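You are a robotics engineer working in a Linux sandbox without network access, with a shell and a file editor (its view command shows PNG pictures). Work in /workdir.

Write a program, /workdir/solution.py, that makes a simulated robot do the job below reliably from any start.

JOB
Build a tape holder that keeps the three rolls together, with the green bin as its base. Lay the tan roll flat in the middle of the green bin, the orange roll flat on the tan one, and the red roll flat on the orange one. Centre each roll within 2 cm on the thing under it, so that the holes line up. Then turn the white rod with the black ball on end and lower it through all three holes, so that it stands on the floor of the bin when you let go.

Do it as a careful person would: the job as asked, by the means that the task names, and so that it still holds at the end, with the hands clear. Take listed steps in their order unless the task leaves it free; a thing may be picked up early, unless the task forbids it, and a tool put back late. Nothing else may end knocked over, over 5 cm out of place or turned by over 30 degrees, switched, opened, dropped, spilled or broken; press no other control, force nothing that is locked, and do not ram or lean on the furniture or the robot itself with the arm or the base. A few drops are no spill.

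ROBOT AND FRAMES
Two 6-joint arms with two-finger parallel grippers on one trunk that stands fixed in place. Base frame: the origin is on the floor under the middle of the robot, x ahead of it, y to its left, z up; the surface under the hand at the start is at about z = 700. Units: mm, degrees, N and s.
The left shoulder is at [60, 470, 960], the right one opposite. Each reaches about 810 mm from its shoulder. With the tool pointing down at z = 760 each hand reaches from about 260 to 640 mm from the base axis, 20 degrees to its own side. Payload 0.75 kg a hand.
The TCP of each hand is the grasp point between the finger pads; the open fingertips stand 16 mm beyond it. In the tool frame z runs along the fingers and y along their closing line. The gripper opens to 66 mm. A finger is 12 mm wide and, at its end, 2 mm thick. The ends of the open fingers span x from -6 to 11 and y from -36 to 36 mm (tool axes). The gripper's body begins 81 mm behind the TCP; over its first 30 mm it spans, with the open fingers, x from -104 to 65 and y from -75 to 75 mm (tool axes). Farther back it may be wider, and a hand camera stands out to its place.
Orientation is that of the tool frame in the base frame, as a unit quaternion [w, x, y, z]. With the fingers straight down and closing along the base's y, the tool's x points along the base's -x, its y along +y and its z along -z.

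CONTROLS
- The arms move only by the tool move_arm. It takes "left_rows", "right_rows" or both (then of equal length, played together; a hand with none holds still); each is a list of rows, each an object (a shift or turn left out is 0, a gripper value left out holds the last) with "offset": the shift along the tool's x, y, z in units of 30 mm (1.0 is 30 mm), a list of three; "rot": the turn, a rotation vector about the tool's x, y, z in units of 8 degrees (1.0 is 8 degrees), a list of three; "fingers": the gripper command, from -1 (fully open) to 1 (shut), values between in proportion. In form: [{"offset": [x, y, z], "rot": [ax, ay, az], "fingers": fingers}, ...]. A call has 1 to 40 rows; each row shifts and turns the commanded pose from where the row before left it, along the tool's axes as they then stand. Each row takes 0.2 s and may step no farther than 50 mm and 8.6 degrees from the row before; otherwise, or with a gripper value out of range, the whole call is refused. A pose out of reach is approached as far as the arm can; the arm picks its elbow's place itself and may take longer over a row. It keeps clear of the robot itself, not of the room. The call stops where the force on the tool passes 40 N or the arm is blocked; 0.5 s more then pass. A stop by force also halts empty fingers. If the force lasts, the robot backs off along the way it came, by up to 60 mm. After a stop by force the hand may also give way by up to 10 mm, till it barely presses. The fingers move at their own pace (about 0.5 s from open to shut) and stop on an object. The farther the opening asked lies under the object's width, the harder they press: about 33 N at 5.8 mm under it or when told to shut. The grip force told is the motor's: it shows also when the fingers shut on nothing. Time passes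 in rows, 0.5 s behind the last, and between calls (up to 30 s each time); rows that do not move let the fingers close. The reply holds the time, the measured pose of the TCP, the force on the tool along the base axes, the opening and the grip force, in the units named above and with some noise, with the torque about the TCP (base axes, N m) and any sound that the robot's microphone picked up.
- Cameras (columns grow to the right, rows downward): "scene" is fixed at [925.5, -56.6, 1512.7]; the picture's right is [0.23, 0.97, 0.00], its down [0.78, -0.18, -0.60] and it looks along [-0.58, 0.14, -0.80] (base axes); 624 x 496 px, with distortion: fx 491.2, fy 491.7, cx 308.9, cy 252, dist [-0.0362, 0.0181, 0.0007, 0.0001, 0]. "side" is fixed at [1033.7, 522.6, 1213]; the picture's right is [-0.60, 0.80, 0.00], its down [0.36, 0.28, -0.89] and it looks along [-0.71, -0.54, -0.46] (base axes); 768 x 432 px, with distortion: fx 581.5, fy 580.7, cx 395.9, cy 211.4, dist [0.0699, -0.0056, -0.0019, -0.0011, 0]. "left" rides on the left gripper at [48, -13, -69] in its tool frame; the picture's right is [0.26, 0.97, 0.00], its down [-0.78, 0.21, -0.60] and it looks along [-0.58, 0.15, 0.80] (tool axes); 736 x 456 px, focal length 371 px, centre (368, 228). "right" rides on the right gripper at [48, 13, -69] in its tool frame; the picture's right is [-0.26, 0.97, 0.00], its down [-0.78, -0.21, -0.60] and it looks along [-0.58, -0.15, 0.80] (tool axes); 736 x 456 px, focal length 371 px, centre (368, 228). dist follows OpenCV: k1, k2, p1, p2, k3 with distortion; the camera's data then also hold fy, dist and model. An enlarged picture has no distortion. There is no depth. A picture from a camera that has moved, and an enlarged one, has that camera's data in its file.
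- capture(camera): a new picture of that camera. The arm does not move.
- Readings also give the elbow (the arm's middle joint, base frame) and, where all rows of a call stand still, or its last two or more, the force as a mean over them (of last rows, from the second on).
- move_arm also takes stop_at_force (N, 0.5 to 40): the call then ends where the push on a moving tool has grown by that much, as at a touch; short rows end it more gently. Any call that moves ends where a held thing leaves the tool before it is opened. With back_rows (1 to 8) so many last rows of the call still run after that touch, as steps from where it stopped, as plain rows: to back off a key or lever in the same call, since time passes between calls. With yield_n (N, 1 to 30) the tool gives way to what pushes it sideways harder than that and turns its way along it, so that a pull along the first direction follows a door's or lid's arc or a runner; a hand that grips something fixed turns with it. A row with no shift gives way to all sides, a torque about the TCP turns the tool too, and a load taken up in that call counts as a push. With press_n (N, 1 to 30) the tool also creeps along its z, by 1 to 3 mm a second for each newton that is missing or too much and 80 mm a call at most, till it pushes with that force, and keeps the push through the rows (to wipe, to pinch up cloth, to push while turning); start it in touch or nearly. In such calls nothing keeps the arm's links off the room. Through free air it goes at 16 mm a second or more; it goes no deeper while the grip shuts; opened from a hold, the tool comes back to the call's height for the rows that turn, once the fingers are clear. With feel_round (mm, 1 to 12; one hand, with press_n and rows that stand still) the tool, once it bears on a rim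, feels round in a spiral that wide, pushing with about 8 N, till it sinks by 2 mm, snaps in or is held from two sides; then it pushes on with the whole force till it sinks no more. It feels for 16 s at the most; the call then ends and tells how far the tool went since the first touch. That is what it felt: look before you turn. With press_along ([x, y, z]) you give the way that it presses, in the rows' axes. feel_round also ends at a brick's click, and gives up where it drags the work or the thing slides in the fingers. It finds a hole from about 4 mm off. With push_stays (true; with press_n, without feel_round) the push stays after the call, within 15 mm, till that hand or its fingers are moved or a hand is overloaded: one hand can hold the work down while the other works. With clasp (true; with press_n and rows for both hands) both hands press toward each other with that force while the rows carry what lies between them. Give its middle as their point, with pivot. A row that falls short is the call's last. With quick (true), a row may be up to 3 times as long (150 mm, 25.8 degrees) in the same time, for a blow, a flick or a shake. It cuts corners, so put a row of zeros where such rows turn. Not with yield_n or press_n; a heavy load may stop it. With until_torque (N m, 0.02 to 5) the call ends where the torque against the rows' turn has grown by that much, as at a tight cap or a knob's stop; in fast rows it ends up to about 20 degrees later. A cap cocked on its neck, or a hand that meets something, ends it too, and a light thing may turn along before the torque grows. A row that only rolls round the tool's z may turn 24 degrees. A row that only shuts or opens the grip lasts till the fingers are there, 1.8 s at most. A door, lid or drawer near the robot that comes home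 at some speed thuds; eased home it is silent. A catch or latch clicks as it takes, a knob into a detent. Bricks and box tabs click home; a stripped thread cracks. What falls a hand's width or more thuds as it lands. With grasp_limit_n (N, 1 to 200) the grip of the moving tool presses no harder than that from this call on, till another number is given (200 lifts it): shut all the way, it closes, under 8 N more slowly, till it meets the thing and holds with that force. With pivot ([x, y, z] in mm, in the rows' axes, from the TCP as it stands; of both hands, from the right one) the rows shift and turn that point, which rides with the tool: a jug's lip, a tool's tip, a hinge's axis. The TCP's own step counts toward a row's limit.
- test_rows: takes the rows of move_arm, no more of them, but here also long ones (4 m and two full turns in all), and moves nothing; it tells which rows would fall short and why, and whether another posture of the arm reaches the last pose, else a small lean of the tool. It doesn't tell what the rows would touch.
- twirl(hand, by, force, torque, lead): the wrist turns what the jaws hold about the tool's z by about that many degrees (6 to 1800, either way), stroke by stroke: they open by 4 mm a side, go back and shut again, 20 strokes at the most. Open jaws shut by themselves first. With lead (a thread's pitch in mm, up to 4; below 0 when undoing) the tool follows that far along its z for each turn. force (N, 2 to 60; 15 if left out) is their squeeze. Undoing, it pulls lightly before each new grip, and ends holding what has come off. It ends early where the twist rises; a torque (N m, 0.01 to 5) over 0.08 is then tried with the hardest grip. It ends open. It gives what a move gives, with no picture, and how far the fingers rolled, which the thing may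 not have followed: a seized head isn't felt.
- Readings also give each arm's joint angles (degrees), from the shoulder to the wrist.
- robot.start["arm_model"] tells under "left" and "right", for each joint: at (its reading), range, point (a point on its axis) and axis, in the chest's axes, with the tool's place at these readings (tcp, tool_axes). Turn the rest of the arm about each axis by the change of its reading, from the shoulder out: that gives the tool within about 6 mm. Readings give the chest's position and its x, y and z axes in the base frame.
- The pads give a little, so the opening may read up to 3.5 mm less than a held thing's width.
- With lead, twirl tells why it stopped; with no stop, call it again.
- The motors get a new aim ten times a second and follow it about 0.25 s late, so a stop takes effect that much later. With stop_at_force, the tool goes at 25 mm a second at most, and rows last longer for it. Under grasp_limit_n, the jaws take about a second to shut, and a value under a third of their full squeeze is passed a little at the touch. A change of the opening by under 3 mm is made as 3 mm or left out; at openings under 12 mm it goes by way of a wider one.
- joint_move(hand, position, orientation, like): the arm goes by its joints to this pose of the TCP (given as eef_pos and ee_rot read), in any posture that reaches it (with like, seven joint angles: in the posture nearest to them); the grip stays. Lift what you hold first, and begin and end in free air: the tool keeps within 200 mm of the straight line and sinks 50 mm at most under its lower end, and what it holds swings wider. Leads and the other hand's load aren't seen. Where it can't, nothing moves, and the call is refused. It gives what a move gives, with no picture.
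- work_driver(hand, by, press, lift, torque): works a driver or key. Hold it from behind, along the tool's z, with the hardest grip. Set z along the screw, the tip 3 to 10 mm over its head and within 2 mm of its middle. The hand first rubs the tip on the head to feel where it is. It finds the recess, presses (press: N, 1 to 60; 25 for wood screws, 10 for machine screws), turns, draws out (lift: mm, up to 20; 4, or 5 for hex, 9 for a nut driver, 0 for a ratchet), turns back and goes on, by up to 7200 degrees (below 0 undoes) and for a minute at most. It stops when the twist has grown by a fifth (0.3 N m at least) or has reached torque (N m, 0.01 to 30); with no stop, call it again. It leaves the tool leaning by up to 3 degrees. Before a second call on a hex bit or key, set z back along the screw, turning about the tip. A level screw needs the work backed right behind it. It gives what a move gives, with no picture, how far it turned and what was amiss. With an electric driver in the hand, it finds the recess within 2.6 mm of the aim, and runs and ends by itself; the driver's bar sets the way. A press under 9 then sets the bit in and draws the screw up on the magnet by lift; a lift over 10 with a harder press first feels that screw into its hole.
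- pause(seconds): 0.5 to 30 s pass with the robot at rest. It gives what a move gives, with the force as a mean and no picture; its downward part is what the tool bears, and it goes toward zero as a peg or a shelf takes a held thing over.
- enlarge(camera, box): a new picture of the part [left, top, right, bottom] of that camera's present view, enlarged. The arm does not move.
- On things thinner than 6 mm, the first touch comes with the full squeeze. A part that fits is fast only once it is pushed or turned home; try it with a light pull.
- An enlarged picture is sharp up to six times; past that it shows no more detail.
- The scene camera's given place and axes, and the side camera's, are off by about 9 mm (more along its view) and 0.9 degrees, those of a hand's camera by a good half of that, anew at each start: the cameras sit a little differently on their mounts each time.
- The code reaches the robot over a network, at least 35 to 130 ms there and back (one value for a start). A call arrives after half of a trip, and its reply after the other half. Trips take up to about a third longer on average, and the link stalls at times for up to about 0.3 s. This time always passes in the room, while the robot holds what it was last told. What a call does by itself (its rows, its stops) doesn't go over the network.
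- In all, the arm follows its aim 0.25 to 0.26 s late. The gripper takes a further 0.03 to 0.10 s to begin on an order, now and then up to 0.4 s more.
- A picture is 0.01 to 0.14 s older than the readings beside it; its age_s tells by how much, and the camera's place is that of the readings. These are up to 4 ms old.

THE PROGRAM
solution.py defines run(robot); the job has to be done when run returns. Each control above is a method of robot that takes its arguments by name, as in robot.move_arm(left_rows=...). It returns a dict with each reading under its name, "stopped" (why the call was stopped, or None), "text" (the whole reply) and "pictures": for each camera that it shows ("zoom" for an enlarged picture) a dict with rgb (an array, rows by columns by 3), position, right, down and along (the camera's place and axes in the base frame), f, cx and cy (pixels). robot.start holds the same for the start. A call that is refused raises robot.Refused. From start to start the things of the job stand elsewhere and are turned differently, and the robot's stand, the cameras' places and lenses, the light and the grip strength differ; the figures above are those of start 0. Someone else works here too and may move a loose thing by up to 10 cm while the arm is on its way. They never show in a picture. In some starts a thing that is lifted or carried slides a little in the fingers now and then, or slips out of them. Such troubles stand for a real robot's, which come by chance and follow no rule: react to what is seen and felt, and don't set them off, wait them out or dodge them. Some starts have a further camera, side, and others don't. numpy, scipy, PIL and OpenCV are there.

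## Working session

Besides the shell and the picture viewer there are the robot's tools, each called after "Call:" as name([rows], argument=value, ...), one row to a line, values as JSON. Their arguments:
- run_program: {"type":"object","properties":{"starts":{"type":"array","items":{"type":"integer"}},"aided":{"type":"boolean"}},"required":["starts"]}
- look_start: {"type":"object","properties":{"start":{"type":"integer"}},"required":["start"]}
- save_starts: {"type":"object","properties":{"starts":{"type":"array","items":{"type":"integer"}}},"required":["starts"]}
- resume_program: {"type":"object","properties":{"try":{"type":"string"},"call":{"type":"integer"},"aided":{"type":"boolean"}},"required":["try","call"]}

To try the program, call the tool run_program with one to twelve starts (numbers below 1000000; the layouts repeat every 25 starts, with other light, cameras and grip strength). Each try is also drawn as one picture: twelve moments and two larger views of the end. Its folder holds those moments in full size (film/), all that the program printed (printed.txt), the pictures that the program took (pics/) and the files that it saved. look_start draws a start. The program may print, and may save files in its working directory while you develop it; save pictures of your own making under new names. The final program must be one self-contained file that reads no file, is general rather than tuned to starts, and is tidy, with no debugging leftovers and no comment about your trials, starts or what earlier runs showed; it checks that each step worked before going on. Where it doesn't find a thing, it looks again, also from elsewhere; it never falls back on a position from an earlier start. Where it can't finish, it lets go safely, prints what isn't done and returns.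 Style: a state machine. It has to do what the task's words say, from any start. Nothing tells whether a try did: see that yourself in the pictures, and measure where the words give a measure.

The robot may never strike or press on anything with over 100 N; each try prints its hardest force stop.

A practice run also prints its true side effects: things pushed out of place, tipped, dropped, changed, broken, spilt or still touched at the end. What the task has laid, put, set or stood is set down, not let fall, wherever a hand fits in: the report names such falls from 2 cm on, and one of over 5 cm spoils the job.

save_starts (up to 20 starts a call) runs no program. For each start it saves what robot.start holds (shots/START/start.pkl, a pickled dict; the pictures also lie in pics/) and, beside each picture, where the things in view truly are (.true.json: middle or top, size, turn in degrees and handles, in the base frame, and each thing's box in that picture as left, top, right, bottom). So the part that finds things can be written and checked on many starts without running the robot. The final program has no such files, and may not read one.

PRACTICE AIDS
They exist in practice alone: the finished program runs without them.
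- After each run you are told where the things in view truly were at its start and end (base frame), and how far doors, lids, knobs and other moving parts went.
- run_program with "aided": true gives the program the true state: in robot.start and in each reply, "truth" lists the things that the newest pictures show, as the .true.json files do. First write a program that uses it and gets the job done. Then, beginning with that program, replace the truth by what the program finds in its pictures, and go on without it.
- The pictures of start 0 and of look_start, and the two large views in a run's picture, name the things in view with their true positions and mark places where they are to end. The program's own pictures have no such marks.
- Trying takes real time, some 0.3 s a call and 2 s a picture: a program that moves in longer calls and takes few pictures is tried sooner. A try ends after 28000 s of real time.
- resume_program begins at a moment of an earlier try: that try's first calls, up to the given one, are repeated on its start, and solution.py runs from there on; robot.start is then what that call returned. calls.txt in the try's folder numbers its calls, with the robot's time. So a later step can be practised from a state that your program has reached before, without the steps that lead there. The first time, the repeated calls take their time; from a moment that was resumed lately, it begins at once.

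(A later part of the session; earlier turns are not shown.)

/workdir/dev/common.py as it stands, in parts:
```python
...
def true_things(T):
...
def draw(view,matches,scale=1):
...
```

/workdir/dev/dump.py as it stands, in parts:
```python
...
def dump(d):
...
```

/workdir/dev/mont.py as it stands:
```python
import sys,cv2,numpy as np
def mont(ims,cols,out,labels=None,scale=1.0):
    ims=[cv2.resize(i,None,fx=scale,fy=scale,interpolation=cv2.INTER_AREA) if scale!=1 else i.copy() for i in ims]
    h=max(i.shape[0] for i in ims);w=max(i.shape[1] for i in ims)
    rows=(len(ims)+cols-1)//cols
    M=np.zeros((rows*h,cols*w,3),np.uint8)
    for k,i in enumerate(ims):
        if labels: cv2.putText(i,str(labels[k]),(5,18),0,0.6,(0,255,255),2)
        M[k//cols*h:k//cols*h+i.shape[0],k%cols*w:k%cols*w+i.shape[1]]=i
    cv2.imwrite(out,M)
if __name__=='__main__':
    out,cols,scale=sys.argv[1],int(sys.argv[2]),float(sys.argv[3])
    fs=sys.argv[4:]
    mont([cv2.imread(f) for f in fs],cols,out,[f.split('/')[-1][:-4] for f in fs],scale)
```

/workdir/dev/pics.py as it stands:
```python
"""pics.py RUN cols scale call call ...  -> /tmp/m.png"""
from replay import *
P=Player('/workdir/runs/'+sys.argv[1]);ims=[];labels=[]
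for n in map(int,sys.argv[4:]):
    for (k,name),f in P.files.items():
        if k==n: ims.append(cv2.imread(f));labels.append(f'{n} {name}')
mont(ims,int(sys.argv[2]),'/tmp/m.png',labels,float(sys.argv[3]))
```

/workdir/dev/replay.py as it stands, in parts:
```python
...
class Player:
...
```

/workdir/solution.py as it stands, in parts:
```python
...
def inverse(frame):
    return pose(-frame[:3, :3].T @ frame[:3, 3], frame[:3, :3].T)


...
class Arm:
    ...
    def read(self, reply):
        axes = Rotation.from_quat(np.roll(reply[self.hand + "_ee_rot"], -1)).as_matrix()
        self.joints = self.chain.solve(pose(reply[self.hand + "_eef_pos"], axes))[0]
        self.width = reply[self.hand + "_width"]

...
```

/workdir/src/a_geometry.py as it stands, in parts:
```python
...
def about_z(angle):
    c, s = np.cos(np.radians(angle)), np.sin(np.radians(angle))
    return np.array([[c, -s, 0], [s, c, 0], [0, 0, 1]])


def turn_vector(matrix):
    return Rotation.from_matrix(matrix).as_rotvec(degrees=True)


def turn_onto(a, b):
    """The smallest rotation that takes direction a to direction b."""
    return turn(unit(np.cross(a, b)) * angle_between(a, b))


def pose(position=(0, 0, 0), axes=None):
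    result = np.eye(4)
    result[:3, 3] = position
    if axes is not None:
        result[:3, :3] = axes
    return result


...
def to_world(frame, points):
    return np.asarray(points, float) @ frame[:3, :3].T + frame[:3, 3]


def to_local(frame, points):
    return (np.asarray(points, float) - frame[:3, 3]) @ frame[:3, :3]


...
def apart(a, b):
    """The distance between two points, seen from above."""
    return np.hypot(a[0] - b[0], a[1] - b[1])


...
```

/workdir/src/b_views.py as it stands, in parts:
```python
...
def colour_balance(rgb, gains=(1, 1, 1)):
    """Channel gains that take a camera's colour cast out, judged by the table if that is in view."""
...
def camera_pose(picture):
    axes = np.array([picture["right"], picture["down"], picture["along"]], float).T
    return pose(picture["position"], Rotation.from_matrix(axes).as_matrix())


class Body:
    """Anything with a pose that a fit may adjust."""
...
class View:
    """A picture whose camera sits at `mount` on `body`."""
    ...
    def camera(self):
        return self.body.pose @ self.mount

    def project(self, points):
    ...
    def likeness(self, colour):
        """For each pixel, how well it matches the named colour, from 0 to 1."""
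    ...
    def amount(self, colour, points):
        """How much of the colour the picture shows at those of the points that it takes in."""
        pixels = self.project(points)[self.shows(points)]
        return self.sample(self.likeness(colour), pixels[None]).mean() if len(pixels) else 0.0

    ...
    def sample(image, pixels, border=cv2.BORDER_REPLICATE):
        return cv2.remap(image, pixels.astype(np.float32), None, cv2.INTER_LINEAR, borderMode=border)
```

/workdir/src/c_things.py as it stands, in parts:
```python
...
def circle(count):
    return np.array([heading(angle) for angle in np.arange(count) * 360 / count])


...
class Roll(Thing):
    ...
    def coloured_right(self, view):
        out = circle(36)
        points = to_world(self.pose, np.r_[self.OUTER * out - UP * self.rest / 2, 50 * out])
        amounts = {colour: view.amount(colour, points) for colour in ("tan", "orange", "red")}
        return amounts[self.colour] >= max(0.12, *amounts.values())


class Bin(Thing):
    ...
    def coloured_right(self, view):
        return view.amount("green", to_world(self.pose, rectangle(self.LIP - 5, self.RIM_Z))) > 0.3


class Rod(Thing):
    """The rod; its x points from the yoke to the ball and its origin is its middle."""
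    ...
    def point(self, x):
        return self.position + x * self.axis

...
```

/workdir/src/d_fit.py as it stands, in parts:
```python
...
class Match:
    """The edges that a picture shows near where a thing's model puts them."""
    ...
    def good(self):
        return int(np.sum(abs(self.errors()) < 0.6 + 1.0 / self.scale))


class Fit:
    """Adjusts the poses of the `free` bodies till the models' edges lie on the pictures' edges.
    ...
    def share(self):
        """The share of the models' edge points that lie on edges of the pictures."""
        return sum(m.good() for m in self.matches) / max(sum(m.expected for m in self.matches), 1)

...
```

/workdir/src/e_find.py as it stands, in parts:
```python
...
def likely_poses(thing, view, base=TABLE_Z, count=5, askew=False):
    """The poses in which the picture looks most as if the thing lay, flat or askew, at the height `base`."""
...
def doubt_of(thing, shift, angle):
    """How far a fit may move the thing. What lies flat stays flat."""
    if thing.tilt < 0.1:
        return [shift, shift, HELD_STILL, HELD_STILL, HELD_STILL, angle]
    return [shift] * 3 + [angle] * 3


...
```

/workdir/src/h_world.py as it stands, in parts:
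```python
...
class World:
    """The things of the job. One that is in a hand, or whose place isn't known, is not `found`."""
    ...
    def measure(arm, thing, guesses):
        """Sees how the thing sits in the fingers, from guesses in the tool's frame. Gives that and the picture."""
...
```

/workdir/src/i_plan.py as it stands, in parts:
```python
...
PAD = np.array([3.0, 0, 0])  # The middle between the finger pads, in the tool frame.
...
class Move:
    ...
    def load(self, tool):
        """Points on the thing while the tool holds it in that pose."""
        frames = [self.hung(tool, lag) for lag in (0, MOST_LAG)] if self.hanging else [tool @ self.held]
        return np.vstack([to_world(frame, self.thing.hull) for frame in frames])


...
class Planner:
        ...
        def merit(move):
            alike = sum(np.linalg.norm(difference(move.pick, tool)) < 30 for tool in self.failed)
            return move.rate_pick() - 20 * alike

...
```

View /tmp/m1.png

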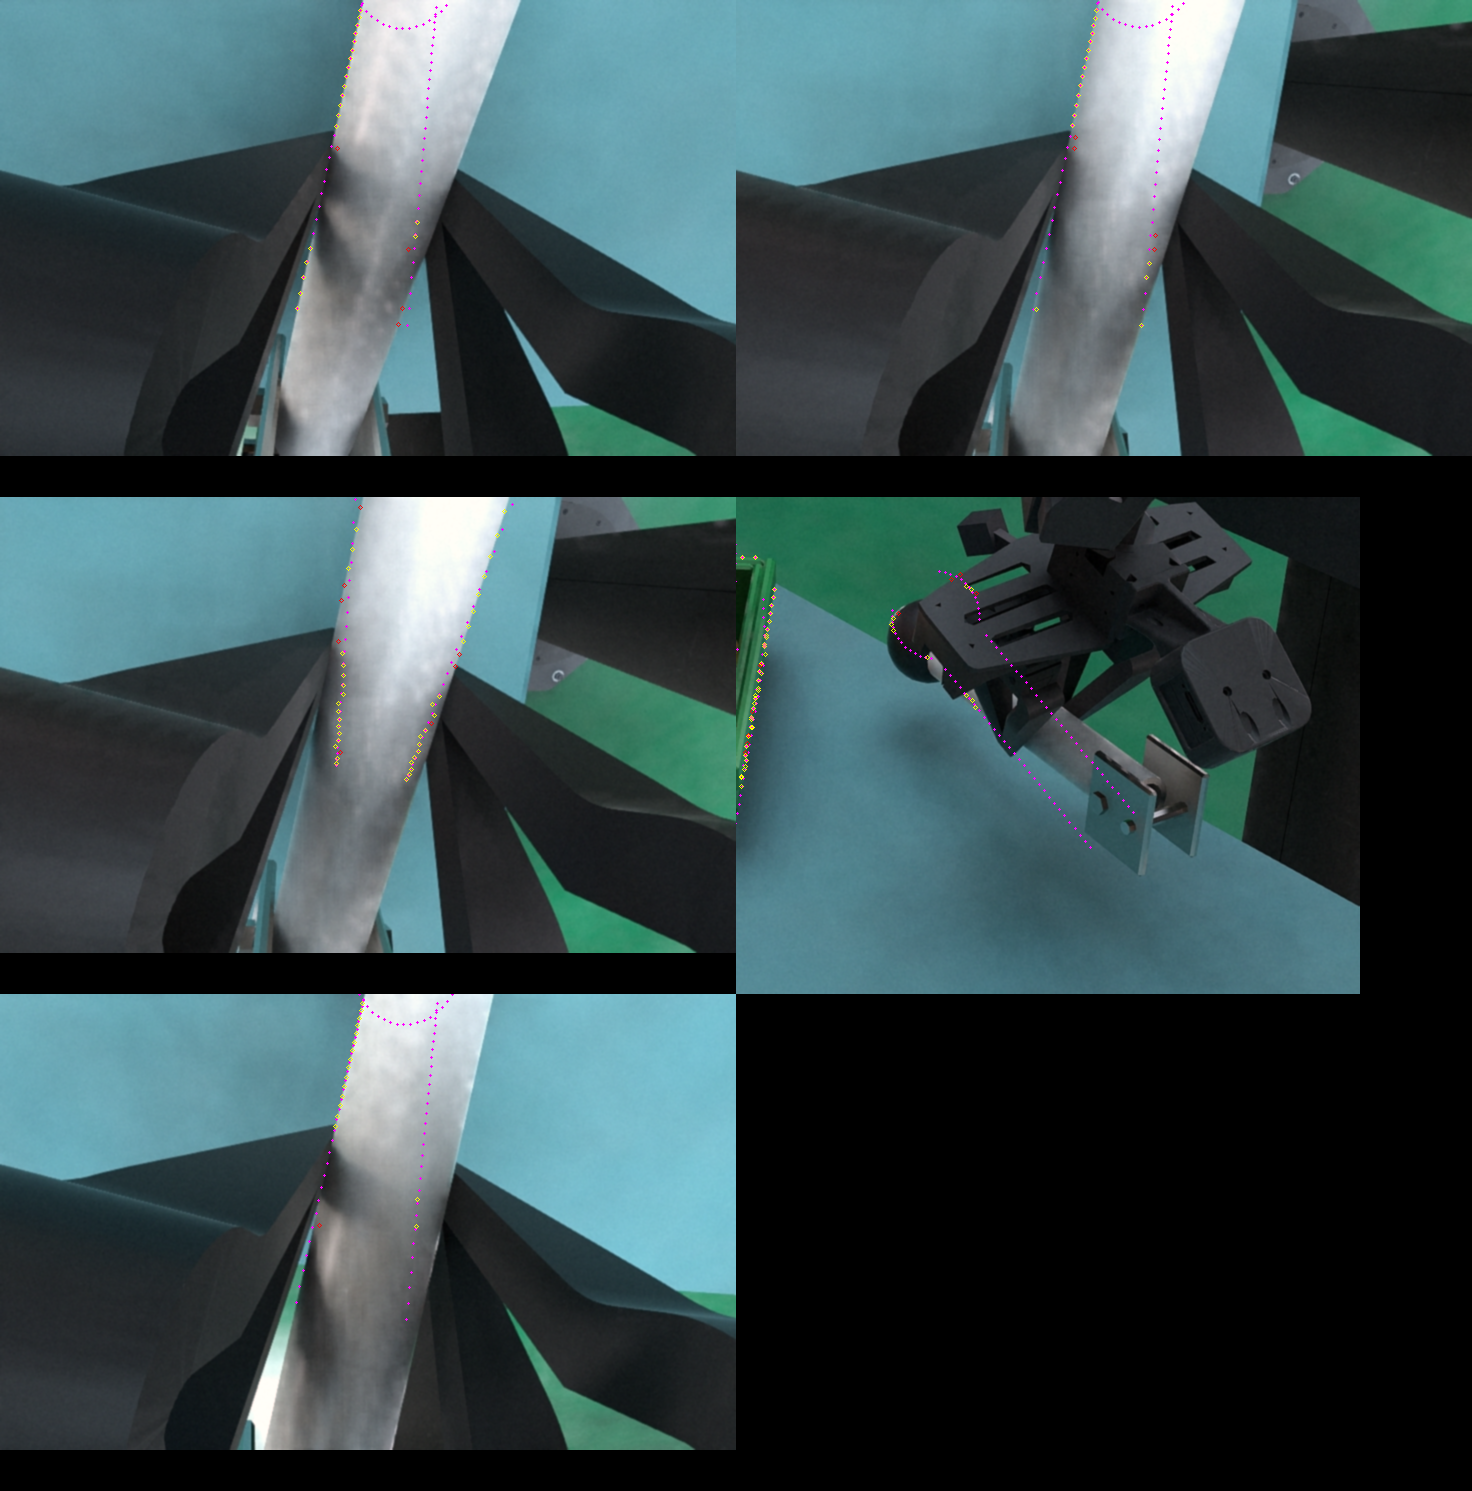

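```bash
cd /workdir/dev && grep -E 'survey' ../runs/022_start22/diag.txt | cut -c1-200 | head -5; python3 v2.py 022_start22 122 128 rod; sed -n '122,133p' ../runs/022_start22/calls.txt | cut -c1-150; python3 pics.py 022_start22 2 1 124 127 128 132 133 154 155 164; cp /tmp/m.png /tmp/m1.png
```

```text
[ 11] survey  ->PLAN     gauge[ 6.7 -7.6] green[0. 0. 0.] tan[3.4 0.2 0. ] orange[-2.5  1.8  0. ] red[-4.5 -2.9  0. ] rod MISSING holder 1
[ 49] survey  ->PLAN     gauge[5.9 2.3] green[0. 0. 0.] tan[ 0.6 -0.3  0.3] orange[-2.2  2.1  0. ] red[-3.9 -2.4  0. ] rod MISSING holder 2
[ 91] survey  ->PLAN     gauge[6.  1.7] green[0. 0. 0.] tan[-0.3 -0.4  0.3] orange[ 0.1 -0.9  0.3] red[-4.1 -3.2  0. ] rod MISSING holder 3
[124] survey  ->PLAN     gauge[6.1 1.6] green[0. 0. 0.] tan[-0.3 -0.4  0.3] orange[-0.1 -0.8  0.3] red[-0.  -0.4  0.3] rod MISSING holder 4
[139] survey  ->PLAN     gauge[6.1 1.6] green[0. 0. 0.] tan[-0.3 -0.4  0.3] orange[-0.1 -0.8  0.3] red[-0.1 -0.4  0.3] rod MISSING holder 4
123 [394.4  -3.1 806.3] -> [391.8  -1.3 806.3] yaw -48.8 [(4, 88, 1.3)] (16, 8, 4, 2)
123 [394.4  -3.1 851.3] -> [391.9  -0.9 851.3] yaw 138.2 [(3, 106, 1.3)] (16, 8, 4, 2)
123 [404.4  -3.1 806.3] -> [409.2  -3.8 805.1] yaw 9.7 [(5, 93, 1.4)] (16, 8, 4, 2)
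123 [404.4  -3.1 851.3] -> [407.8  -5.1 851. ] yaw 0.6 [(7, 119, 1.3)] (16, 8, 4, 2)
123 [401.5   3.9 806.3] -> [404.1   7.5 804.5] yaw 45.0 [(10, 89, 1.4)] (16, 8, 4, 2)
123 [401.5   3.9 851.3] -> [401.3   3.5 851.3] yaw 42.3 [(3, 127, 1.3)] (16, 8, 4, 2)
123 [394.4   6.9 806.3] -> [392.2  12.3 805.3] yaw 86.4 [(6, 93, 1.4)] (16, 8, 4, 2)
123 [394.4   6.9 851.3] -> [392.8  10.5 851.1] yaw 78.3 [(8, 122, 1.3)] (16, 8, 4, 2)
123 [387.4   3.9 806.3] -> [385.9   6.5 806.1] yaw 133.9 [(4, 81, 1.3)] (16, 8, 4, 2)
123 [387.4   3.9 851.3] -> [384.2   7.7 850.9] yaw 136.4 [(5, 100, 1.3)] (16, 8, 4, 2)
123 [384.4  -3.1 806.3] -> [383.1  -1.4 806.2] yaw 177.1 [(2, 52, 1.3)] (16, 8, 4, 2)
123 [384.4  -3.1 851.3] -> [381.5   0.5 851.1] yaw -175.5 [(5, 63, 1.3)] (16, 8, 4, 2)
123 [387.4 -10.2 806.3] -> [385.6  -8.  806.3] yaw -135.0 [(4, 54, 1.3)] (16, 8, 4, 2)
123 [387.4 -10.2 851.3] -> [384.9  -8.6 851.2] yaw -134.5 [(4, 68, 1.3)] (16, 8, 4, 2)
123 [394.4 -13.1 806.3] -> [401.2 -17.1 805.9] yaw -80.1 [(2, 49, 1.3)] (16, 8, 4, 2)
123 [394.4 -13.1 851.3] -> [400.4 -16.6 850.9] yaw -87.0 [(6, 75, 1.3)] (16, 8, 4, 2)
123 [401.5 -10.2 806.3] -> [404.6 -11.4 806. ] yaw -42.7 [(3, 79, 1.3)] (16, 8, 4, 2)
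123 [401.5 -10.2 851.3] -> [408.5 -14.4 850.8] yaw -45.2 [(3, 108, 1.3)] (16, 8, 4, 2)
124 [552.  80. 721.] -> [554.  87. 721.] yaw -99.2 [(84, 92, 0.6)] (16, 8, 4, 2)
124 [552.  88. 721.] -> [553.3  82.2 721. ] yaw 80.5 [(71, 122, 0.7)] (16, 8, 4, 2)
124 [564. 104. 721.] -> [554.1  87.1 721. ] yaw -99.2 [(84, 92, 0.6)] (16, 8, 4, 2)
124 [560. 120. 721.] -> [557.5 120.2 721. ] yaw 84.2 [(40, 120, 0.7)] (16, 8, 4, 2)
126 [552.  80. 721.] -> [554.   86.9 721. ] yaw -99.3 [(86, 92, 0.6)] (16, 8, 4, 2)
126 [552.  88. 721.] -> [552.3  76.3 721. ] yaw 80.5 [(69, 122, 0.7)] (16, 8, 4, 2)
126 [564. 104. 721.] -> [554.   86.9 721. ] yaw -99.3 [(86, 92, 0.6)] (16, 8, 4, 2)
126 [560. 120. 721.] -> [557.5 120.2 721. ] yaw 84.1 [(40, 121, 0.7)] (16, 8, 4, 2)
126 [552.  80. 721.] -> [550.7  77.7 716.6] yaw -100.9 [(91, 97, 0.6)] (16, 8, 4, 2)
126 [588.  148.  790.1] -> [587.3 148.5 780.6] yaw -61.0 [(52, 86, 0.7)] (16, 8, 4, 2)
126 [564.   68.  761.3] -> [563.9  75.3 750.3] yaw -108.7 [(78, 85, 0.6)] (16, 8, 4, 2)
126 [576.   72.  790.1] -> [573.7  77.2 782.6] yaw 44.8 [(23, 80, 0.8)] (16, 8, 4, 2)
126 [568.  112.  746.2] -> [566.6 110.7 742.4] yaw -97.2 [(82, 90, 0.7)] (16, 8, 4, 2)
126 [576. 120. 776.] -> [578.9 119.7 769.3] yaw -101.3 [(91, 97, 0.7)] (16, 8, 4, 2)
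126 [604.  116.  845.1] -> [600.  124.9 834.4] yaw 39.7 [(20, 100, 0.9)] (16, 8, 4, 2)
126 [600.  112.  816.3] -> [593.2 116.  806.5] yaw -109.9 [(80, 85, 0.7)] (16, 8, 4, 2)
126 [592.  152.  801.2] -> [593.2 153.  791.4] yaw -96.7 [(71, 90, 0.7)] (16, 8, 4, 2)
126 [620.  156.  856.2] -> [617.4 154.3 850.6] yaw 21.5 [(54, 130, 0.8)] (16, 8, 4, 2)
126 [608. 168. 831.] -> [609.6 171.6 824.4] yaw -99.6 [(75, 97, 0.8)] (16, 8, 4, 2)
126 [208.  324.  911.2] -> [202.6 324.2 914.4] yaw 8.2 [(13, 105, 0.8)] (16, 8, 4, 2)
126 [216. 324. 910.] -> [207.3 325.  921. ] yaw -158.2 [(13, 64, 0.8)] (16, 8, 4, 2)
126 [224.  332.  911.2] -> [219.5 334.3 920.2] yaw 34.3 [(15, 115, 0.8)] (16, 8, 4, 2)
126 [204.  412.  900.1] -> [190.9 411.7 901.4] yaw -23.6 [(44, 96, 0.8)] (16, 8, 4, 2)
127 [190.9 411.7 901.4] -> [190.5 410.7 895.1] yaw -26.4 [(19, 101, 3.2)] (12, 6, 3, 1.5)
128 [ 876. -168.  721.] -> [ 884.6 -165.5  721. ] yaw -97.4 [(29, 65, 0.6)] (16, 8, 4, 2)
128 [884. 480. 721.] -> [898.8 464.2 721. ] yaw 89.7 [(38, 66, 0.6)] (16, 8, 4, 2)
128 [568. 128. 721.] -> [567.3 142.8 721. ] yaw -99.6 [(37, 61, 0.9)] (16, 8, 4, 2)
128 [ 884. -212.  721.] -> [ 884.8 -202.   721. ] yaw -81.4 [(21, 50, 0.6)] (16, 8, 4, 2)
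128 [568. 128. 721.] -> [571.9 126.1 721. ] yaw -116.6 [(19, 50, 0.8)] (16, 8, 4, 2)
128 [567.3 142.8 721. ] -> [565.9 145.5 722.9] yaw -99.3 [(38, 61, 0.9)] (16, 8, 4, 2)
128 [ 876. -168.  721.] -> [ 885.5 -167.3  720.3] yaw -97.9 [(60, 65, 0.6)] (16, 8, 4, 2)
128 [532.  144.  761.3] -> [537.9 145.1 752.7] yaw -80.3 [(44, 50, 0.9)] (16, 8, 4, 2)
128 [ 836.  -116.   746.2] -> [ 841.8 -114.3  747.8] yaw -120.3 [(33, 63, 0.6)] (16, 8, 4, 2)
128 [848.  484.  741.5] -> [854.3 477.5 746.7] yaw 56.5 [(30, 66, 0.6)] (16, 8, 4, 2)
128 [556.  132.  741.5] -> [559.5 134.9 727.7] yaw -88.9 [(45, 57, 0.9)] (16, 8, 4, 2)
128 [768. -60. 776.] -> [772.4 -59.5 784.2] yaw -88.3 [(5, 61, 0.7)] (16, 8, 4, 2)
128 [492.  192.  816.3] -> [490.8 190.4 814.7] yaw -72.4 [(21, 55, 1.1)] (16, 8, 4, 2)
128 [736.   -4.  801.2] -> [742.9  -2.2 806. ] yaw -120.1 [(32, 53, 0.8)] (16, 8, 4, 2)
128 [752.  464.  796.5] -> [750.5 456.6 794.2] yaw 54.6 [(15, 57, 0.8)] (16, 8, 4, 2)
128 [ 868.  -184.   796.5] -> [ 876.  -176.6  798.4] yaw -67.5 [(20, 23, 0.6)] (16, 8, 4, 2)
128 [676.  52. 831.] -> [675.9  52.4 831.8] yaw -95.2 [(23, 61, 0.9)] (16, 8, 4, 2)
128 [616.  568.  856.2] -> [615.8 557.7 852.6] yaw -142.1 [(11, 59, 1.1)] (16, 8, 4, 2)
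128 [636.  592.  856.2] -> [649.6 579.4 849.2] yaw -128.1 [(24, 79, 1.1)] (16, 8, 4, 2)
128 [644.  100.  856.2] -> [646.8 111.5 862.4] yaw -123.6 [(35, 62, 1.0)] (16, 8, 4, 2)
128 [420.  260.  900.1] -> [438.6 247.9 885.6] yaw 167.3 [(29, 92, 2.0)] (16, 8, 4, 2)
122 154.6 s move_arm
123 154.7 s enlarge
124 155.5 s capture
125 159.0 s move_arm
126 159.1 s capture
127 161.9 s enlarge
128 162.0 s capture
129 171.1 s move_arm
130 171.2 s capture
131 172.0 s enlarge
132 172.3 s enlarge
133 172.5 s capture
```

View /tmp/m1.png

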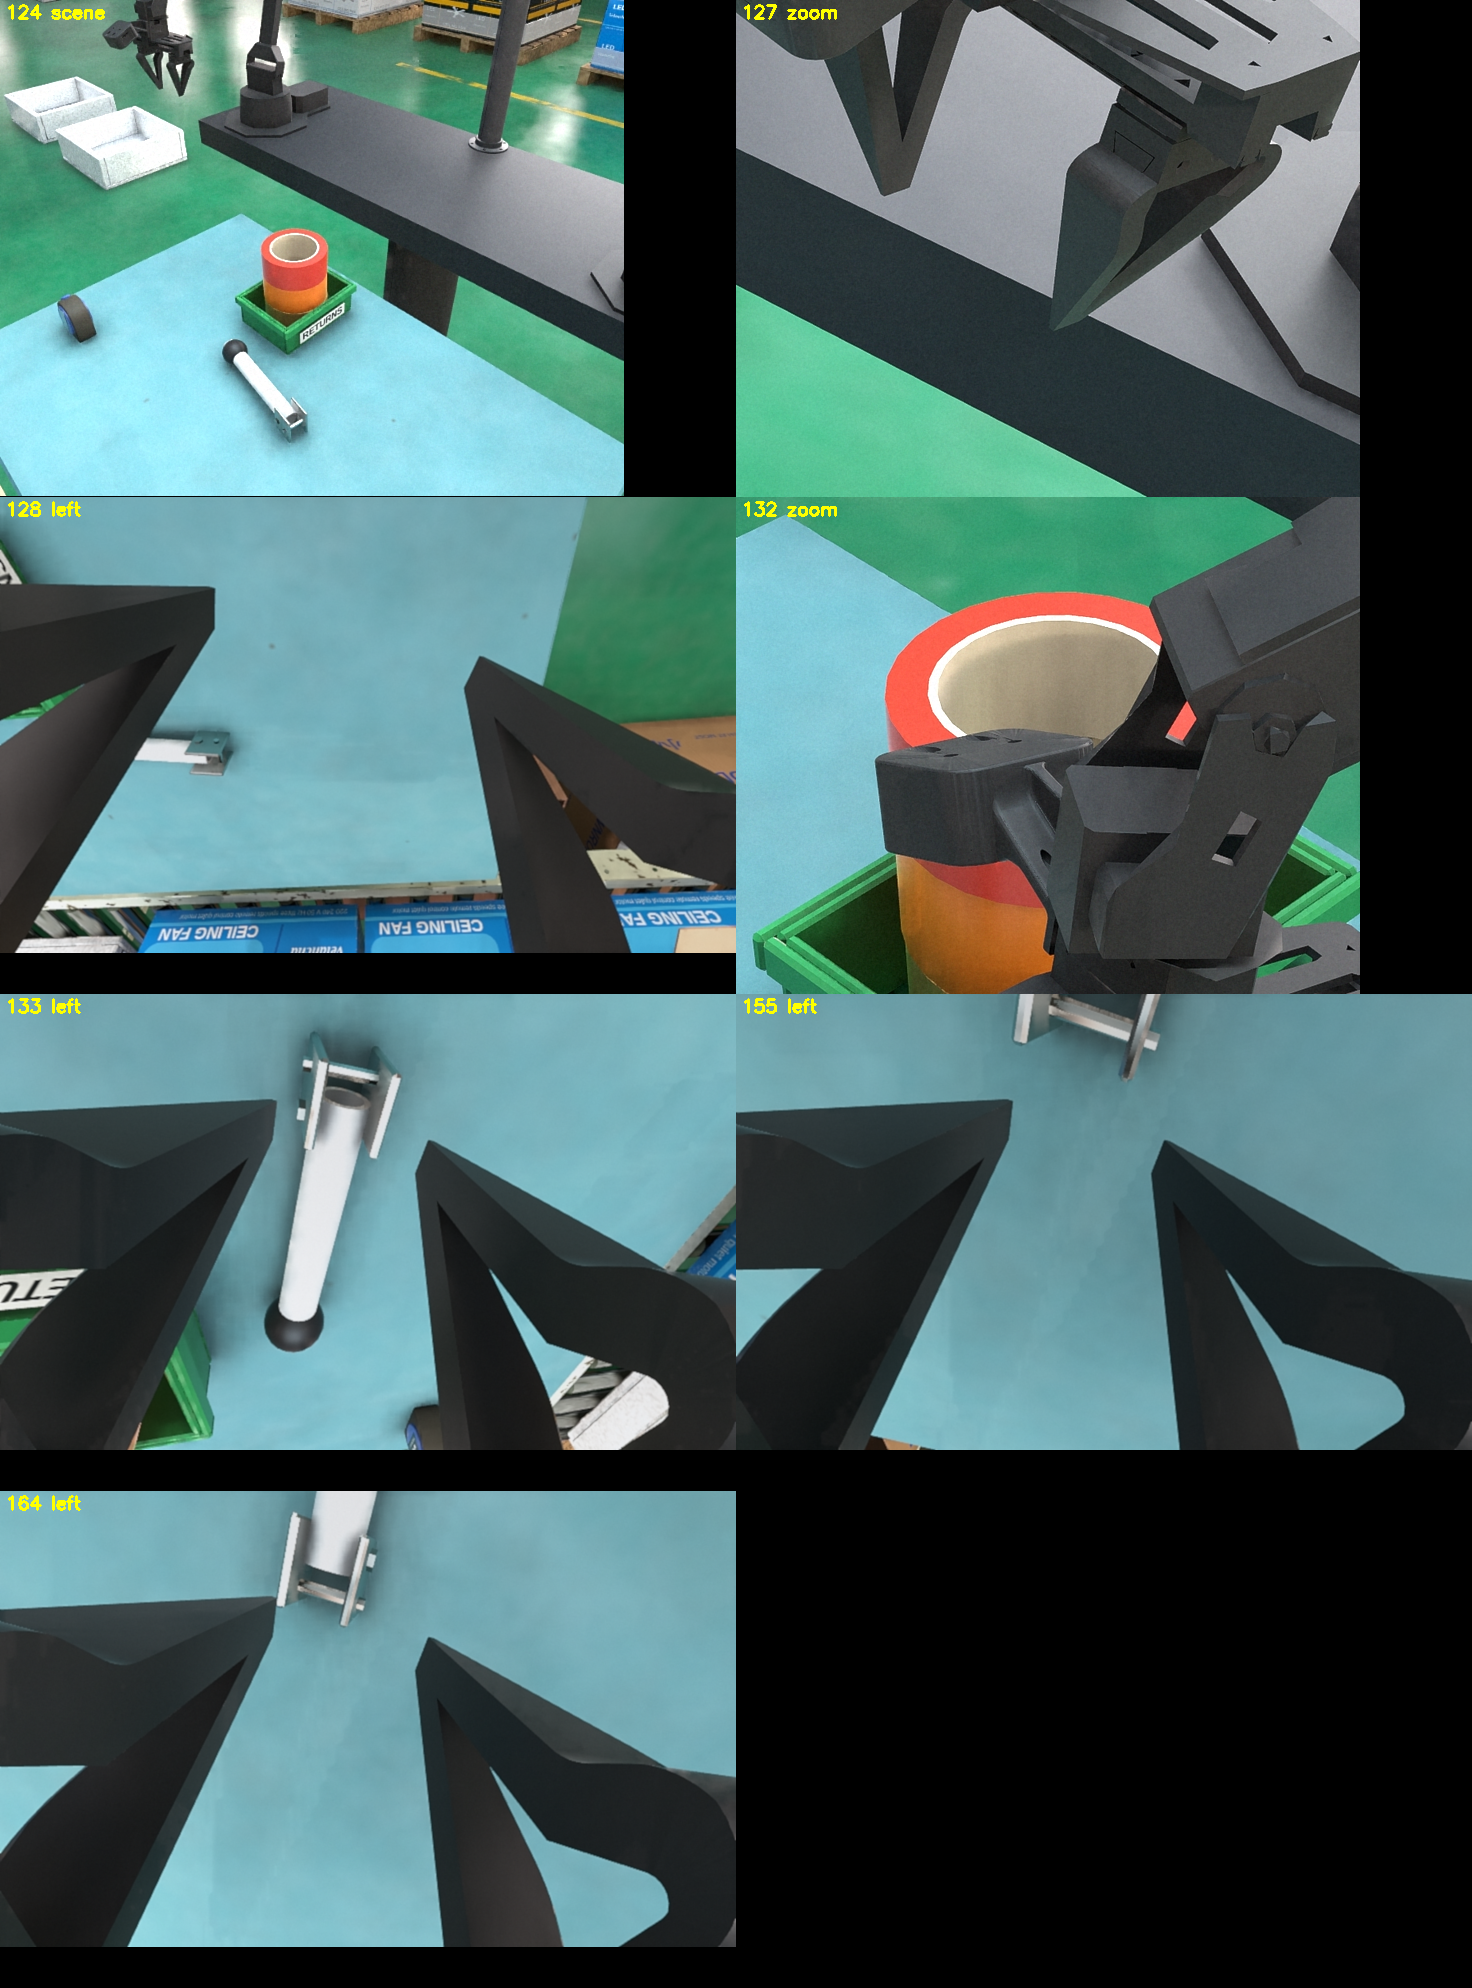

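```bash
cd /workdir/dev && cat > k1.py <<'EOF'
"""rod colour amounts at its fitted pose over the saved starts"""
from common import *
rows=[]
for s in sorted(int(os.path.basename(p)) for p in glob.glob('/workdir/shots/*')):
    st=pickle.load(open(f'/workdir/shots/{s}/start.pkl','rb'))
    for name in ('scene','side'):
        if name not in st['pictures']: continue
        f=glob.glob(f'/workdir/shots/{s}/pics/*{name}.true.json')[0];T=json.load(open(f));T=T if isinstance(T,list) else T.get('things',T)
        th=true_things(T)
        if 'rod' not in th: continue
        p=st['pictures'][name];v=View(p,Body(camera_pose(p)),colour_balance(p['rgb']));rod=th['rod']
        p0=rod.pose;best=None
        for g in [p0]+likely_poses(rod,v):
            if apart(g[:3,3],p0[:3,3])>50 or g[:3,0]@p0[:3,0]<0.8: continue
            rod.pose=g;F=Fit([(v,rod)],{rod:doubt_of(rod,30,20)},(16,8,4,2))
            if best is None or F.merit()>best[0]: best=F.merit(),F.share(),rod.pose
        rod.pose=best[2]
        tube=np.split(rod.point(np.linspace(-50,58,18)[:,None]),3)
        ball=to_world(rod.pose,15*np.roll(circle(12),1,axis=1)+[rod.BALL_X-4,0,0])
        px=v.sample(v.rgb,v.project(ball)[None])[0]
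        hsv=cv2.cvtColor(px[None],cv2.COLOR_RGB2HSV)[0]
        print(s,name,'share %.2f'%best[1],'white %.2f'%max(v.amount('white',q) for q in tube),'black %.2f'%v.amount('black',ball),'ok',rod.coloured_right(v),'hsv',np.median(hsv,0),'val',np.sort(hsv[:,2])[[1,5,9]])
EOF
python3 k1.py | sort -k8 -n | head -24
```

```text
5 side share 0.37 white 1.00 black 0.00 ok False hsv [148.45   0.49   0.5 ] val [0.39 0.49 0.63]
25 side share 0.41 white 1.00 black 0.29 ok False hsv [153.72   0.42   0.47] val [0.28 0.44 0.65]
12 side share 0.52 white 1.00 black 0.32 ok False hsv [201.37   0.24   0.28] val [0.14 0.25 0.44]
22 scene share 0.91 white 1.00 black 0.35 ok False hsv [196.03   0.15   0.37] val [0.21 0.35 0.99]
19 side share 0.43 white 1.00 black 0.40 ok False hsv [208.49   0.21   0.25] val [0.16 0.22 0.5 ]
29 scene share 0.84 white 1.00 black 0.40 ok False hsv [204.99   0.22   0.23] val [0.17 0.2  0.36]
0 side share 0.85 white 1.00 black 0.42 ok True hsv [209.78   0.15   0.3 ] val [0.16 0.29 0.96]
22 side share 0.48 white 0.90 black 0.42 ok True hsv [198.     0.21   0.19] val [0.14 0.18 0.35]
16 side share 0.86 white 1.00 black 0.43 ok True hsv [202.25   0.14   0.32] val [0.12 0.32 0.67]
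18 scene share 0.86 white 1.00 black 0.44 ok True hsv [205.82   0.24   0.27] val [0.17 0.23 0.37]
8 side share 0.91 white 1.00 black 0.45 ok True hsv [199.     0.2    0.34] val [0.17 0.32 0.95]
21 scene share 0.88 white 1.00 black 0.46 ok True hsv [206.73   0.23   0.29] val [0.19 0.27 0.37]
1 side share 0.89 white 1.00 black 0.47 ok True hsv [200.62   0.21   0.25] val [0.15 0.2  0.85]
3 side share 0.95 white 1.00 black 0.47 ok True hsv [194.3    0.17   0.39] val [0.22 0.37 0.98]
9 side share 0.77 white 1.00 black 0.48 ok True hsv [201.34   0.23   0.23] val [0.16 0.22 0.37]
2 scene share 0.98 white 1.00 black 0.50 ok True hsv [208.99   0.21   0.25] val [0.16 0.21 0.61]
28 scene share 0.94 white 1.00 black 0.50 ok True hsv [202.13   0.2    0.28] val [0.2  0.24 0.83]
11 side share 0.89 white 1.00 black 0.51 ok True hsv [206.77   0.12   0.29] val [0.14 0.29 0.77]
6 side share 0.85 white 1.00 black 0.51 ok True hsv [205.4    0.2    0.31] val [0.23 0.28 0.38]
21 side share 0.94 white 1.00 black 0.52 ok True hsv [195.26   0.19   0.3 ] val [0.14 0.29 0.74]
23 side share 0.90 white 1.00 black 0.53 ok True hsv [201.94   0.21   0.27] val [0.13 0.27 0.71]
19 scene share 0.91 white 1.00 black 0.54 ok True hsv [204.45   0.26   0.27] val [0.17 0.26 0.32]
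13 side share 0.73 white 1.00 black 0.56 ok True hsv [203.37   0.24   0.2 ] val [0.14 0.19 0.35]
30 side share 0.79 white 1.00 black 0.56 ok True hsv [203.96   0.17   0.16] val [0.12 0.16 0.39]
```

```bash
cd /workdir/dev && cat > k2.py <<'EOF'
"""ball tests at the right and the reversed pose"""
from common import *
rows=[]
for s in sorted(int(os.path.basename(p)) for p in glob.glob('/workdir/shots/*')):
    st=pickle.load(open(f'/workdir/shots/{s}/start.pkl','rb'))
    for name in ('scene','side'):
        if name not in st['pictures']: continue
        f=glob.glob(f'/workdir/shots/{s}/pics/*{name}.true.json')[0];T=json.load(open(f));T=T if isinstance(T,list) else T.get('things',T)
        th=true_things(T)
        if 'rod' not in th: continue
        p=st['pictures'][name];v=View(p,Body(camera_pose(p)),colour_balance(p['rgb']));rod=th['rod']
        p0=rod.pose;best=None
        for g in [p0]+likely_poses(rod,v):
            if apart(g[:3,3],p0[:3,3])>50 or g[:3,0]@p0[:3,0]<0.8: continue
            rod.pose=g;F=Fit([(v,rod)],{rod:doubt_of(rod,30,20)},(16,8,4,2))
            if best is None or F.merit()>best[0]: best=F.merit(),F.share(),rod.pose
        if best[1]<0.6: continue
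        row=[s,name=='side']
        for P in (best[2],best[2]@pose(axes=about_z(180))):
            rod.pose=P
            ball=to_world(rod.pose,15*np.roll(circle(12),1,axis=1)+[rod.BALL_X-4,0,0])
            disc=rod.point(rod.BALL_X)+14*circle(12)@v.camera[:3,:3].T
            a=v.sample(v.likeness('black'),v.project(disc)[None])[0]
            row+=[v.amount('black',ball),a.mean(),np.sort(a)[6:].mean()]
        rows.append(row)
rows=np.array(rows,float)
for k in range(3): print('true',np.sort(rows[:,2+k])[:10],'reversed',np.sort(rows[:,5+k])[-10:])
EOF
python3 k2.py
```

```text
true [0.35 0.4  0.42 0.43 0.44 0.45 0.46 0.47 0.47 0.48] reversed [0.13 0.14 0.18 0.19 0.21 0.25 0.26 0.3  0.31 0.32]
true [0.36 0.38 0.4  0.41 0.43 0.44 0.46 0.47 0.49 0.49] reversed [0.15 0.15 0.17 0.18 0.2  0.2  0.22 0.22 0.26 0.31]
true [0.71 0.74 0.75 0.76 0.76 0.77 0.79 0.83 0.84 0.85] reversed [0.3  0.3  0.34 0.36 0.4  0.4  0.43 0.44 0.53 0.61]
```

```bash
cd /workdir/dev && cat > m1.py <<'EOF'
"""dumps the hand pictures of the held rod"""
from replay import *
import io,contextlib
out=[]
for d in sys.argv[1:]:
    d='/workdir/runs/'+d;ns={};exec(compile(open(d+'/solution.py').read(),'sol','exec'),ns)
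    P=Player(d);W=ns['World'];f=W.measure;keep={}
    init=ns['Job'].__init__
    def new(self,robot): keep['job']=self;init(self,robot)
    ns['Job'].__init__=new
    def g(arm,thing,guesses):
        held=None
        try:
            r=f(arm,thing,guesses);held=r[0];return r
        finally:
            m=keep['job'].move
            if thing.name=='rod':
                out.append(dict(run=d[14:],n=P.n,file=P.files[P.n,arm.hand],meta=P.log[P.n][2]['pictures'][arm.hand],mount=arm.mount,gains=arm.gains,guesses=guesses,nominal=inverse(m.grasp),tube=m.grip is ns['TUBE'],held=held))
    W.measure=staticmethod(g)
    with contextlib.redirect_stdout(io.StringIO()):
        try: ns['run'](P)
        except Stop: pass
    print(d,len(out),flush=True)
pickle.dump(out,open('/workdir/dev/rodheld.pkl','wb'))
EOF
grep -l 'rod .* spot' ../runs/0{16,17,18,19,20,21,22}_*/diag.txt; (python3 m1.py 022_start19 022_start8 022_start22 022_start10 021_start14 021_start16 021_start35 022_start12 022_start15)
```

```text
../runs/016_start16/diag.txt
../runs/016_start19/diag.txt
../runs/016_start22/diag.txt
../runs/017_start22/diag.txt
../runs/017_start35/diag.txt
../runs/019_start19/diag.txt
../runs/019_start22/diag.txt
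../runs/019_start35/diag.txt
../runs/020_start8/diag.txt
../runs/021_start14/diag.txt
../runs/021_start16/diag.txt
../runs/021_start19/diag.txt
../runs/021_start35/diag.txt
../runs/022_start10/diag.txt
../runs/022_start19/diag.txt
../runs/022_start22/diag.txt
../runs/022_start8/diag.txt
/workdir/runs/022_start19 11
/workdir/runs/022_start8 25
/workdir/runs/022_start22 38
/workdir/runs/022_start10 63
/workdir/runs/021_start14 76
/workdir/runs/021_start16 88
/workdir/runs/021_start35 102
/workdir/runs/022_start12 110
/workdir/runs/022_start15 117grep: ../runs/018_*/diag.txt: No such file or directory
```

```bash
cd /workdir/dev && cat > m2.py <<'EOF'
"""measures the held rod in the dumped pictures with the current source"""
from common import *
from PIL import Image
D=pickle.load(open('rodheld.pkl','rb'));ims=[];labels=[]
class A: tool=np.eye(4)
for r in D:
    if r['tube']!=(sys.argv[1]=='tube'): continue
    pic=dict(r['meta'],rgb=np.array(Image.open(r['file']).convert('RGB')))
    v=View(pic,Body(np.eye(4)),r['gains'],r['mount']);A.view=staticmethod(lambda:v);rod=Rod()
    G=r['guesses']
    if r['tube']: G=[r['nominal']]+G[1:]
    try: held=World.measure(A,rod,G)[0]
    except Trouble: held=None
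    def show(h):
        if h is None: return 'NOT SEEN'.ljust(30)
        ref=r['nominal'] if r['tube'] else G[0]
        x=to_local(ref,PAD)[0]
        return f"at{to_world(h,[x,0,0])-to_world(ref,[x,0,0])} ax{turn_vector(turn_onto(ref[:3,0],h[:3,0]))}".ljust(48)
    m=Match(v,rod,1.5)
    np.set_printoptions(precision=1)
    print(r['run'],r['n'],'old',show(r['held']),'new',show(held),m.good(),m.expected)
    if len(sys.argv)>2 and f"{r['run']}:{r['n']}" in sys.argv[2:]: ims.append(draw(v,[m]));labels.append(f"{r['run']}:{r['n']}")
if ims: mont(ims,2,'/tmp/m.png',labels)
EOF
python3 m2.py tube
```

```text
022_start19 138 old at[-0.3  0.5  1.9] ax[ 0.  -0.3  0.2]            new at[-0.3  0.5  1.9] ax[ 0.  -0.3  0.2]            69 83
022_start19 142 old at[-0.9  0.5  2.1] ax[ 0.  -0.2  0.2]            new at[-0.9  0.5  2.1] ax[ 0.  -0.2  0.2]            75 87
022_start19 145 old at[1.3 0.5 1.6] ax[ 0.  -0.3  0.3]               new at[-0.3  0.5  2.1] ax[ 0.  -0.3  0.2]            77 87
022_start19 148 old at[0.8 0.5 1.6] ax[ 0.  -0.1  0.2]               new at[-0.2  0.4  1.6] ax[0.  0.  0.2]               74 88
022_start19 152 old at[-0.9  0.4  1.5] ax[-0.   2.5 -0.1]            new at[-0.9  0.4  1.5] ax[-0.   2.5 -0.1]            73 87
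022_start8 130 old at[-1.9 -0.2  1.9] ax[ -0.3 -11.5   1.5]         new at[-1.9 -0.2  1.9] ax[ -0.3 -11.5   1.5]         22 31
022_start8 133 old at[0.8 1.7 6.7] ax[ 0.5 -3.7 -3.1]               new at[0.8 1.7 6.7] ax[ 0.5 -3.7 -3.1]               24 26
022_start8 136 old at[-6.6  5.1  7.8] ax[ 1.3 -5.  -7.2]            new NOT SEEN                       12 31
022_start8 139 old at[0.8 1.4 6.4] ax[ 0.5 -3.9 -2.7]               new at[0.8 1.4 6.4] ax[ 0.5 -3.9 -2.7]               22 26
022_start8 142 old at[0.7 1.5 7.1] ax[ 0.5 -3.4 -2.8]               new at[0.7 1.5 7.1] ax[ 0.5 -3.4 -2.8]               24 27
022_start8 145 old at[0.5 0.5 5.5] ax[ 0.  -1.2 -0.2]               new at[0.5 0.5 5.5] ax[ 0.  -1.2 -0.2]               20 30
022_start22 180 old at[-2.2  0.3 -0.1] ax[-0.   7.  -0.2]            new at[-2.2  0.3 -0.1] ax[-0.   7.  -0.2]            77 88
022_start22 185 old at[-2.   0.3 -0.3] ax[-0.   7.  -0.2]            new at[-2.   0.3 -0.3] ax[-0.   7.  -0.2]            75 83
022_start22 188 old at[-3.9  0.3  0.6] ax[-0.   6.9 -0.2]            new at[-3.9  0.3  0.6] ax[-0.   6.9 -0.2]            79 83
022_start22 191 old at[-3.   0.5  0.4] ax[-0.   6.9 -0. ]            new at[-1.6  0.5 -0.3] ax[-0.   6.9 -0. ]            76 85
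022_start22 195 old at[-2.4  0.5  0.1] ax[-0.   7.  -0.1]            new at[-2.4  0.5  0.1] ax[-0.   7.  -0.1]            78 86
022_start10 130 old at[ 0.1  0.4 -0.3] ax[ 0.1  0.4 -0.3]            new at[ 0.1  0.4 -0.3] ax[ 0.1  0.4 -0.3]            32 35
022_start10 134 old at[ 4.   3.3 12.8] ax[ 1.5 27.2 -8.5]            new at[ 4.   3.3 12.8] ax[ 1.5 27.2 -8.5]            30 45
022_start10 137 old at[ 3.8  3.2 12.6] ax[ 1.5 26.2 -8.2]            new at[-0.2  0.7  3.4] ax[ 0.2  1.1 -0.9]            22 38
022_start10 141 old at[2.5 2.5 8.7] ax[ 1.  10.  -5.7]               new at[ 0.4  0.5 -1.4] ax[  0.1 -12.7  -0.4]         28 41
022_start10 144 old at[ 2.2  0.6 -0.3] ax[  0.  -14.3  -0.1]         new at[ 2.2  0.6 -0.3] ax[  0.  -14.3  -0.1]         29 41
022_start10 148 old at[ 3.7  3.  11.4] ax[ 0.8  0.1 -4.5]            new at[ 3.7  3.  11.4] ax[ 0.8  0.1 -4.5]            30 45
022_start10 151 old at[3.1 2.6 8.4] ax[ 1.2 11.2 -6.8]               new at[3.1 2.6 8.4] ax[ 1.2 11.2 -6.8]               30 45
022_start10 154 old at[ 1.4  3.3 10.7] ax[ 1.3 10.5 -7.6]            new at[1.3 1.3 4.6] ax[ 0.3 -4.7 -2. ]               21 34
022_start10 158 old NOT SEEN                       new NOT SEEN                       11 38
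022_start10 160 old NOT SEEN                       new NOT SEEN                       10 34
022_start10 162 old NOT SEEN                       new NOT SEEN                       11 36
022_start10 181 old at[ 1.5  0.3 -0.3] ax[ 0.  -0.1  0. ]            new at[ 1.5  0.3 -0.3] ax[ 0.  -0.1  0. ]            51 59
022_start10 184 old at[-0.2  0.4 -0.2] ax[-0.   0.6 -0.1]            new at[-0.2  0.4 -0.2] ax[-0.   0.6 -0.1]            51 62
022_start10 187 old at[ 0.1  0.4 -0.2] ax[-0.   0.1  0. ]            new at[ 0.1  0.4 -0.2] ax[-0.   0.1  0. ]            45 60
022_start10 190 old at[1.3 0.4 0.1] ax[ 0.  -0.3  0.1]               new at[1.3 0.4 0.1] ax[ 0.  -0.3  0.1]               43 56
021_start14 124 old at[-0.   1.2 -0.1] ax[0.  0.6 0.1]               new at[-0.   1.2 -0.1] ax[0.  0.6 0.1]               38 41
021_start14 128 old at[-1.4  1.2 -0.6] ax[-0.  -4.4  0.1]            new at[-1.4  1.2 -0.6] ax[-0.  -4.4  0.1]            41 44
021_start14 131 old at[-1.4  1.2 -0.7] ax[-0.  -4.5  0.1]            new at[-1.4  1.2 -0.7] ax[-0.  -4.5  0.1]            39 44
021_start14 134 old at[ 0.   1.2 -0.7] ax[-0.  -3.8 -0.1]            new at[ 0.   1.2 -0.7] ax[-0.  -3.8 -0.1]            37 41
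021_start14 137 old at[ 0.8  1.3 -0.3] ax[-0.  -4.1 -0.1]            new at[ 0.8  1.3 -0.3] ax[-0.  -4.1 -0.1]            37 43
021_start16 140 old at[ 0.2  0.8 -0.7] ax[-0.1 -1.9  0.6]            new at[ 0.2  0.8 -0.7] ax[-0.1 -1.9  0.6]            31 42
021_start16 144 old at[ 0.2  1.  -0.4] ax[ 0.1  1.6 -0.5]            new at[0.9 1.1 0.1] ax[ 0.1  2.  -0.6]               32 42
021_start16 147 old at[ 2.6  1.  -0. ] ax[ 0.1  2.2 -0.7]            new at[0.9 1.1 0.2] ax[ 0.1  2.7 -0.8]               30 41
021_start16 150 old at[-1.2  0.6 -1.8] ax[-0.1 -1.3  0.4]            new at[-1.2  0.6 -1.8] ax[-0.1 -1.3  0.4]            32 42
021_start16 154 old at[-1.4  1.3 -1.5] ax[-0.3 -5.5  1.7]            new at[-1.4  1.3 -1.5] ax[-0.3 -5.5  1.7]            30 42
021_start35 123 old at[ 1.6  0.4 -0.2] ax[-0.1 -0.1  0.3]            new at[ 1.6  0.4 -0.2] ax[-0.1 -0.1  0.3]            37 46
021_start35 127 old at[ 2.   0.4 -0.1] ax[-0.1 -0.   0.4]            new at[ 2.   0.4 -0.1] ax[-0.1 -0.   0.4]            38 48
021_start35 130 old at[ 1.6  0.4 -0.2] ax[-0.1 -0.   0.3]            new at[ 1.6  0.4 -0.2] ax[-0.1 -0.   0.3]            40 46
021_start35 133 old at[ 1.8  0.3 -0.6] ax[-0.   1.3  0.1]            new at[ 1.8  0.3 -0.6] ax[-0.   1.3  0.1]            37 49
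021_start35 136 old at[ 0.7  0.3 -0.6] ax[-0.   0.6  0.3]            new at[ 0.7  0.3 -0.6] ax[-0.   0.6  0.3]            38 47
021_start35 139 old at[ 0.7  0.4 -0.2] ax[-0.1  1.6  0.3]            new at[ 0.7  0.4 -0.2] ax[-0.1  1.6  0.3]            41 50
```

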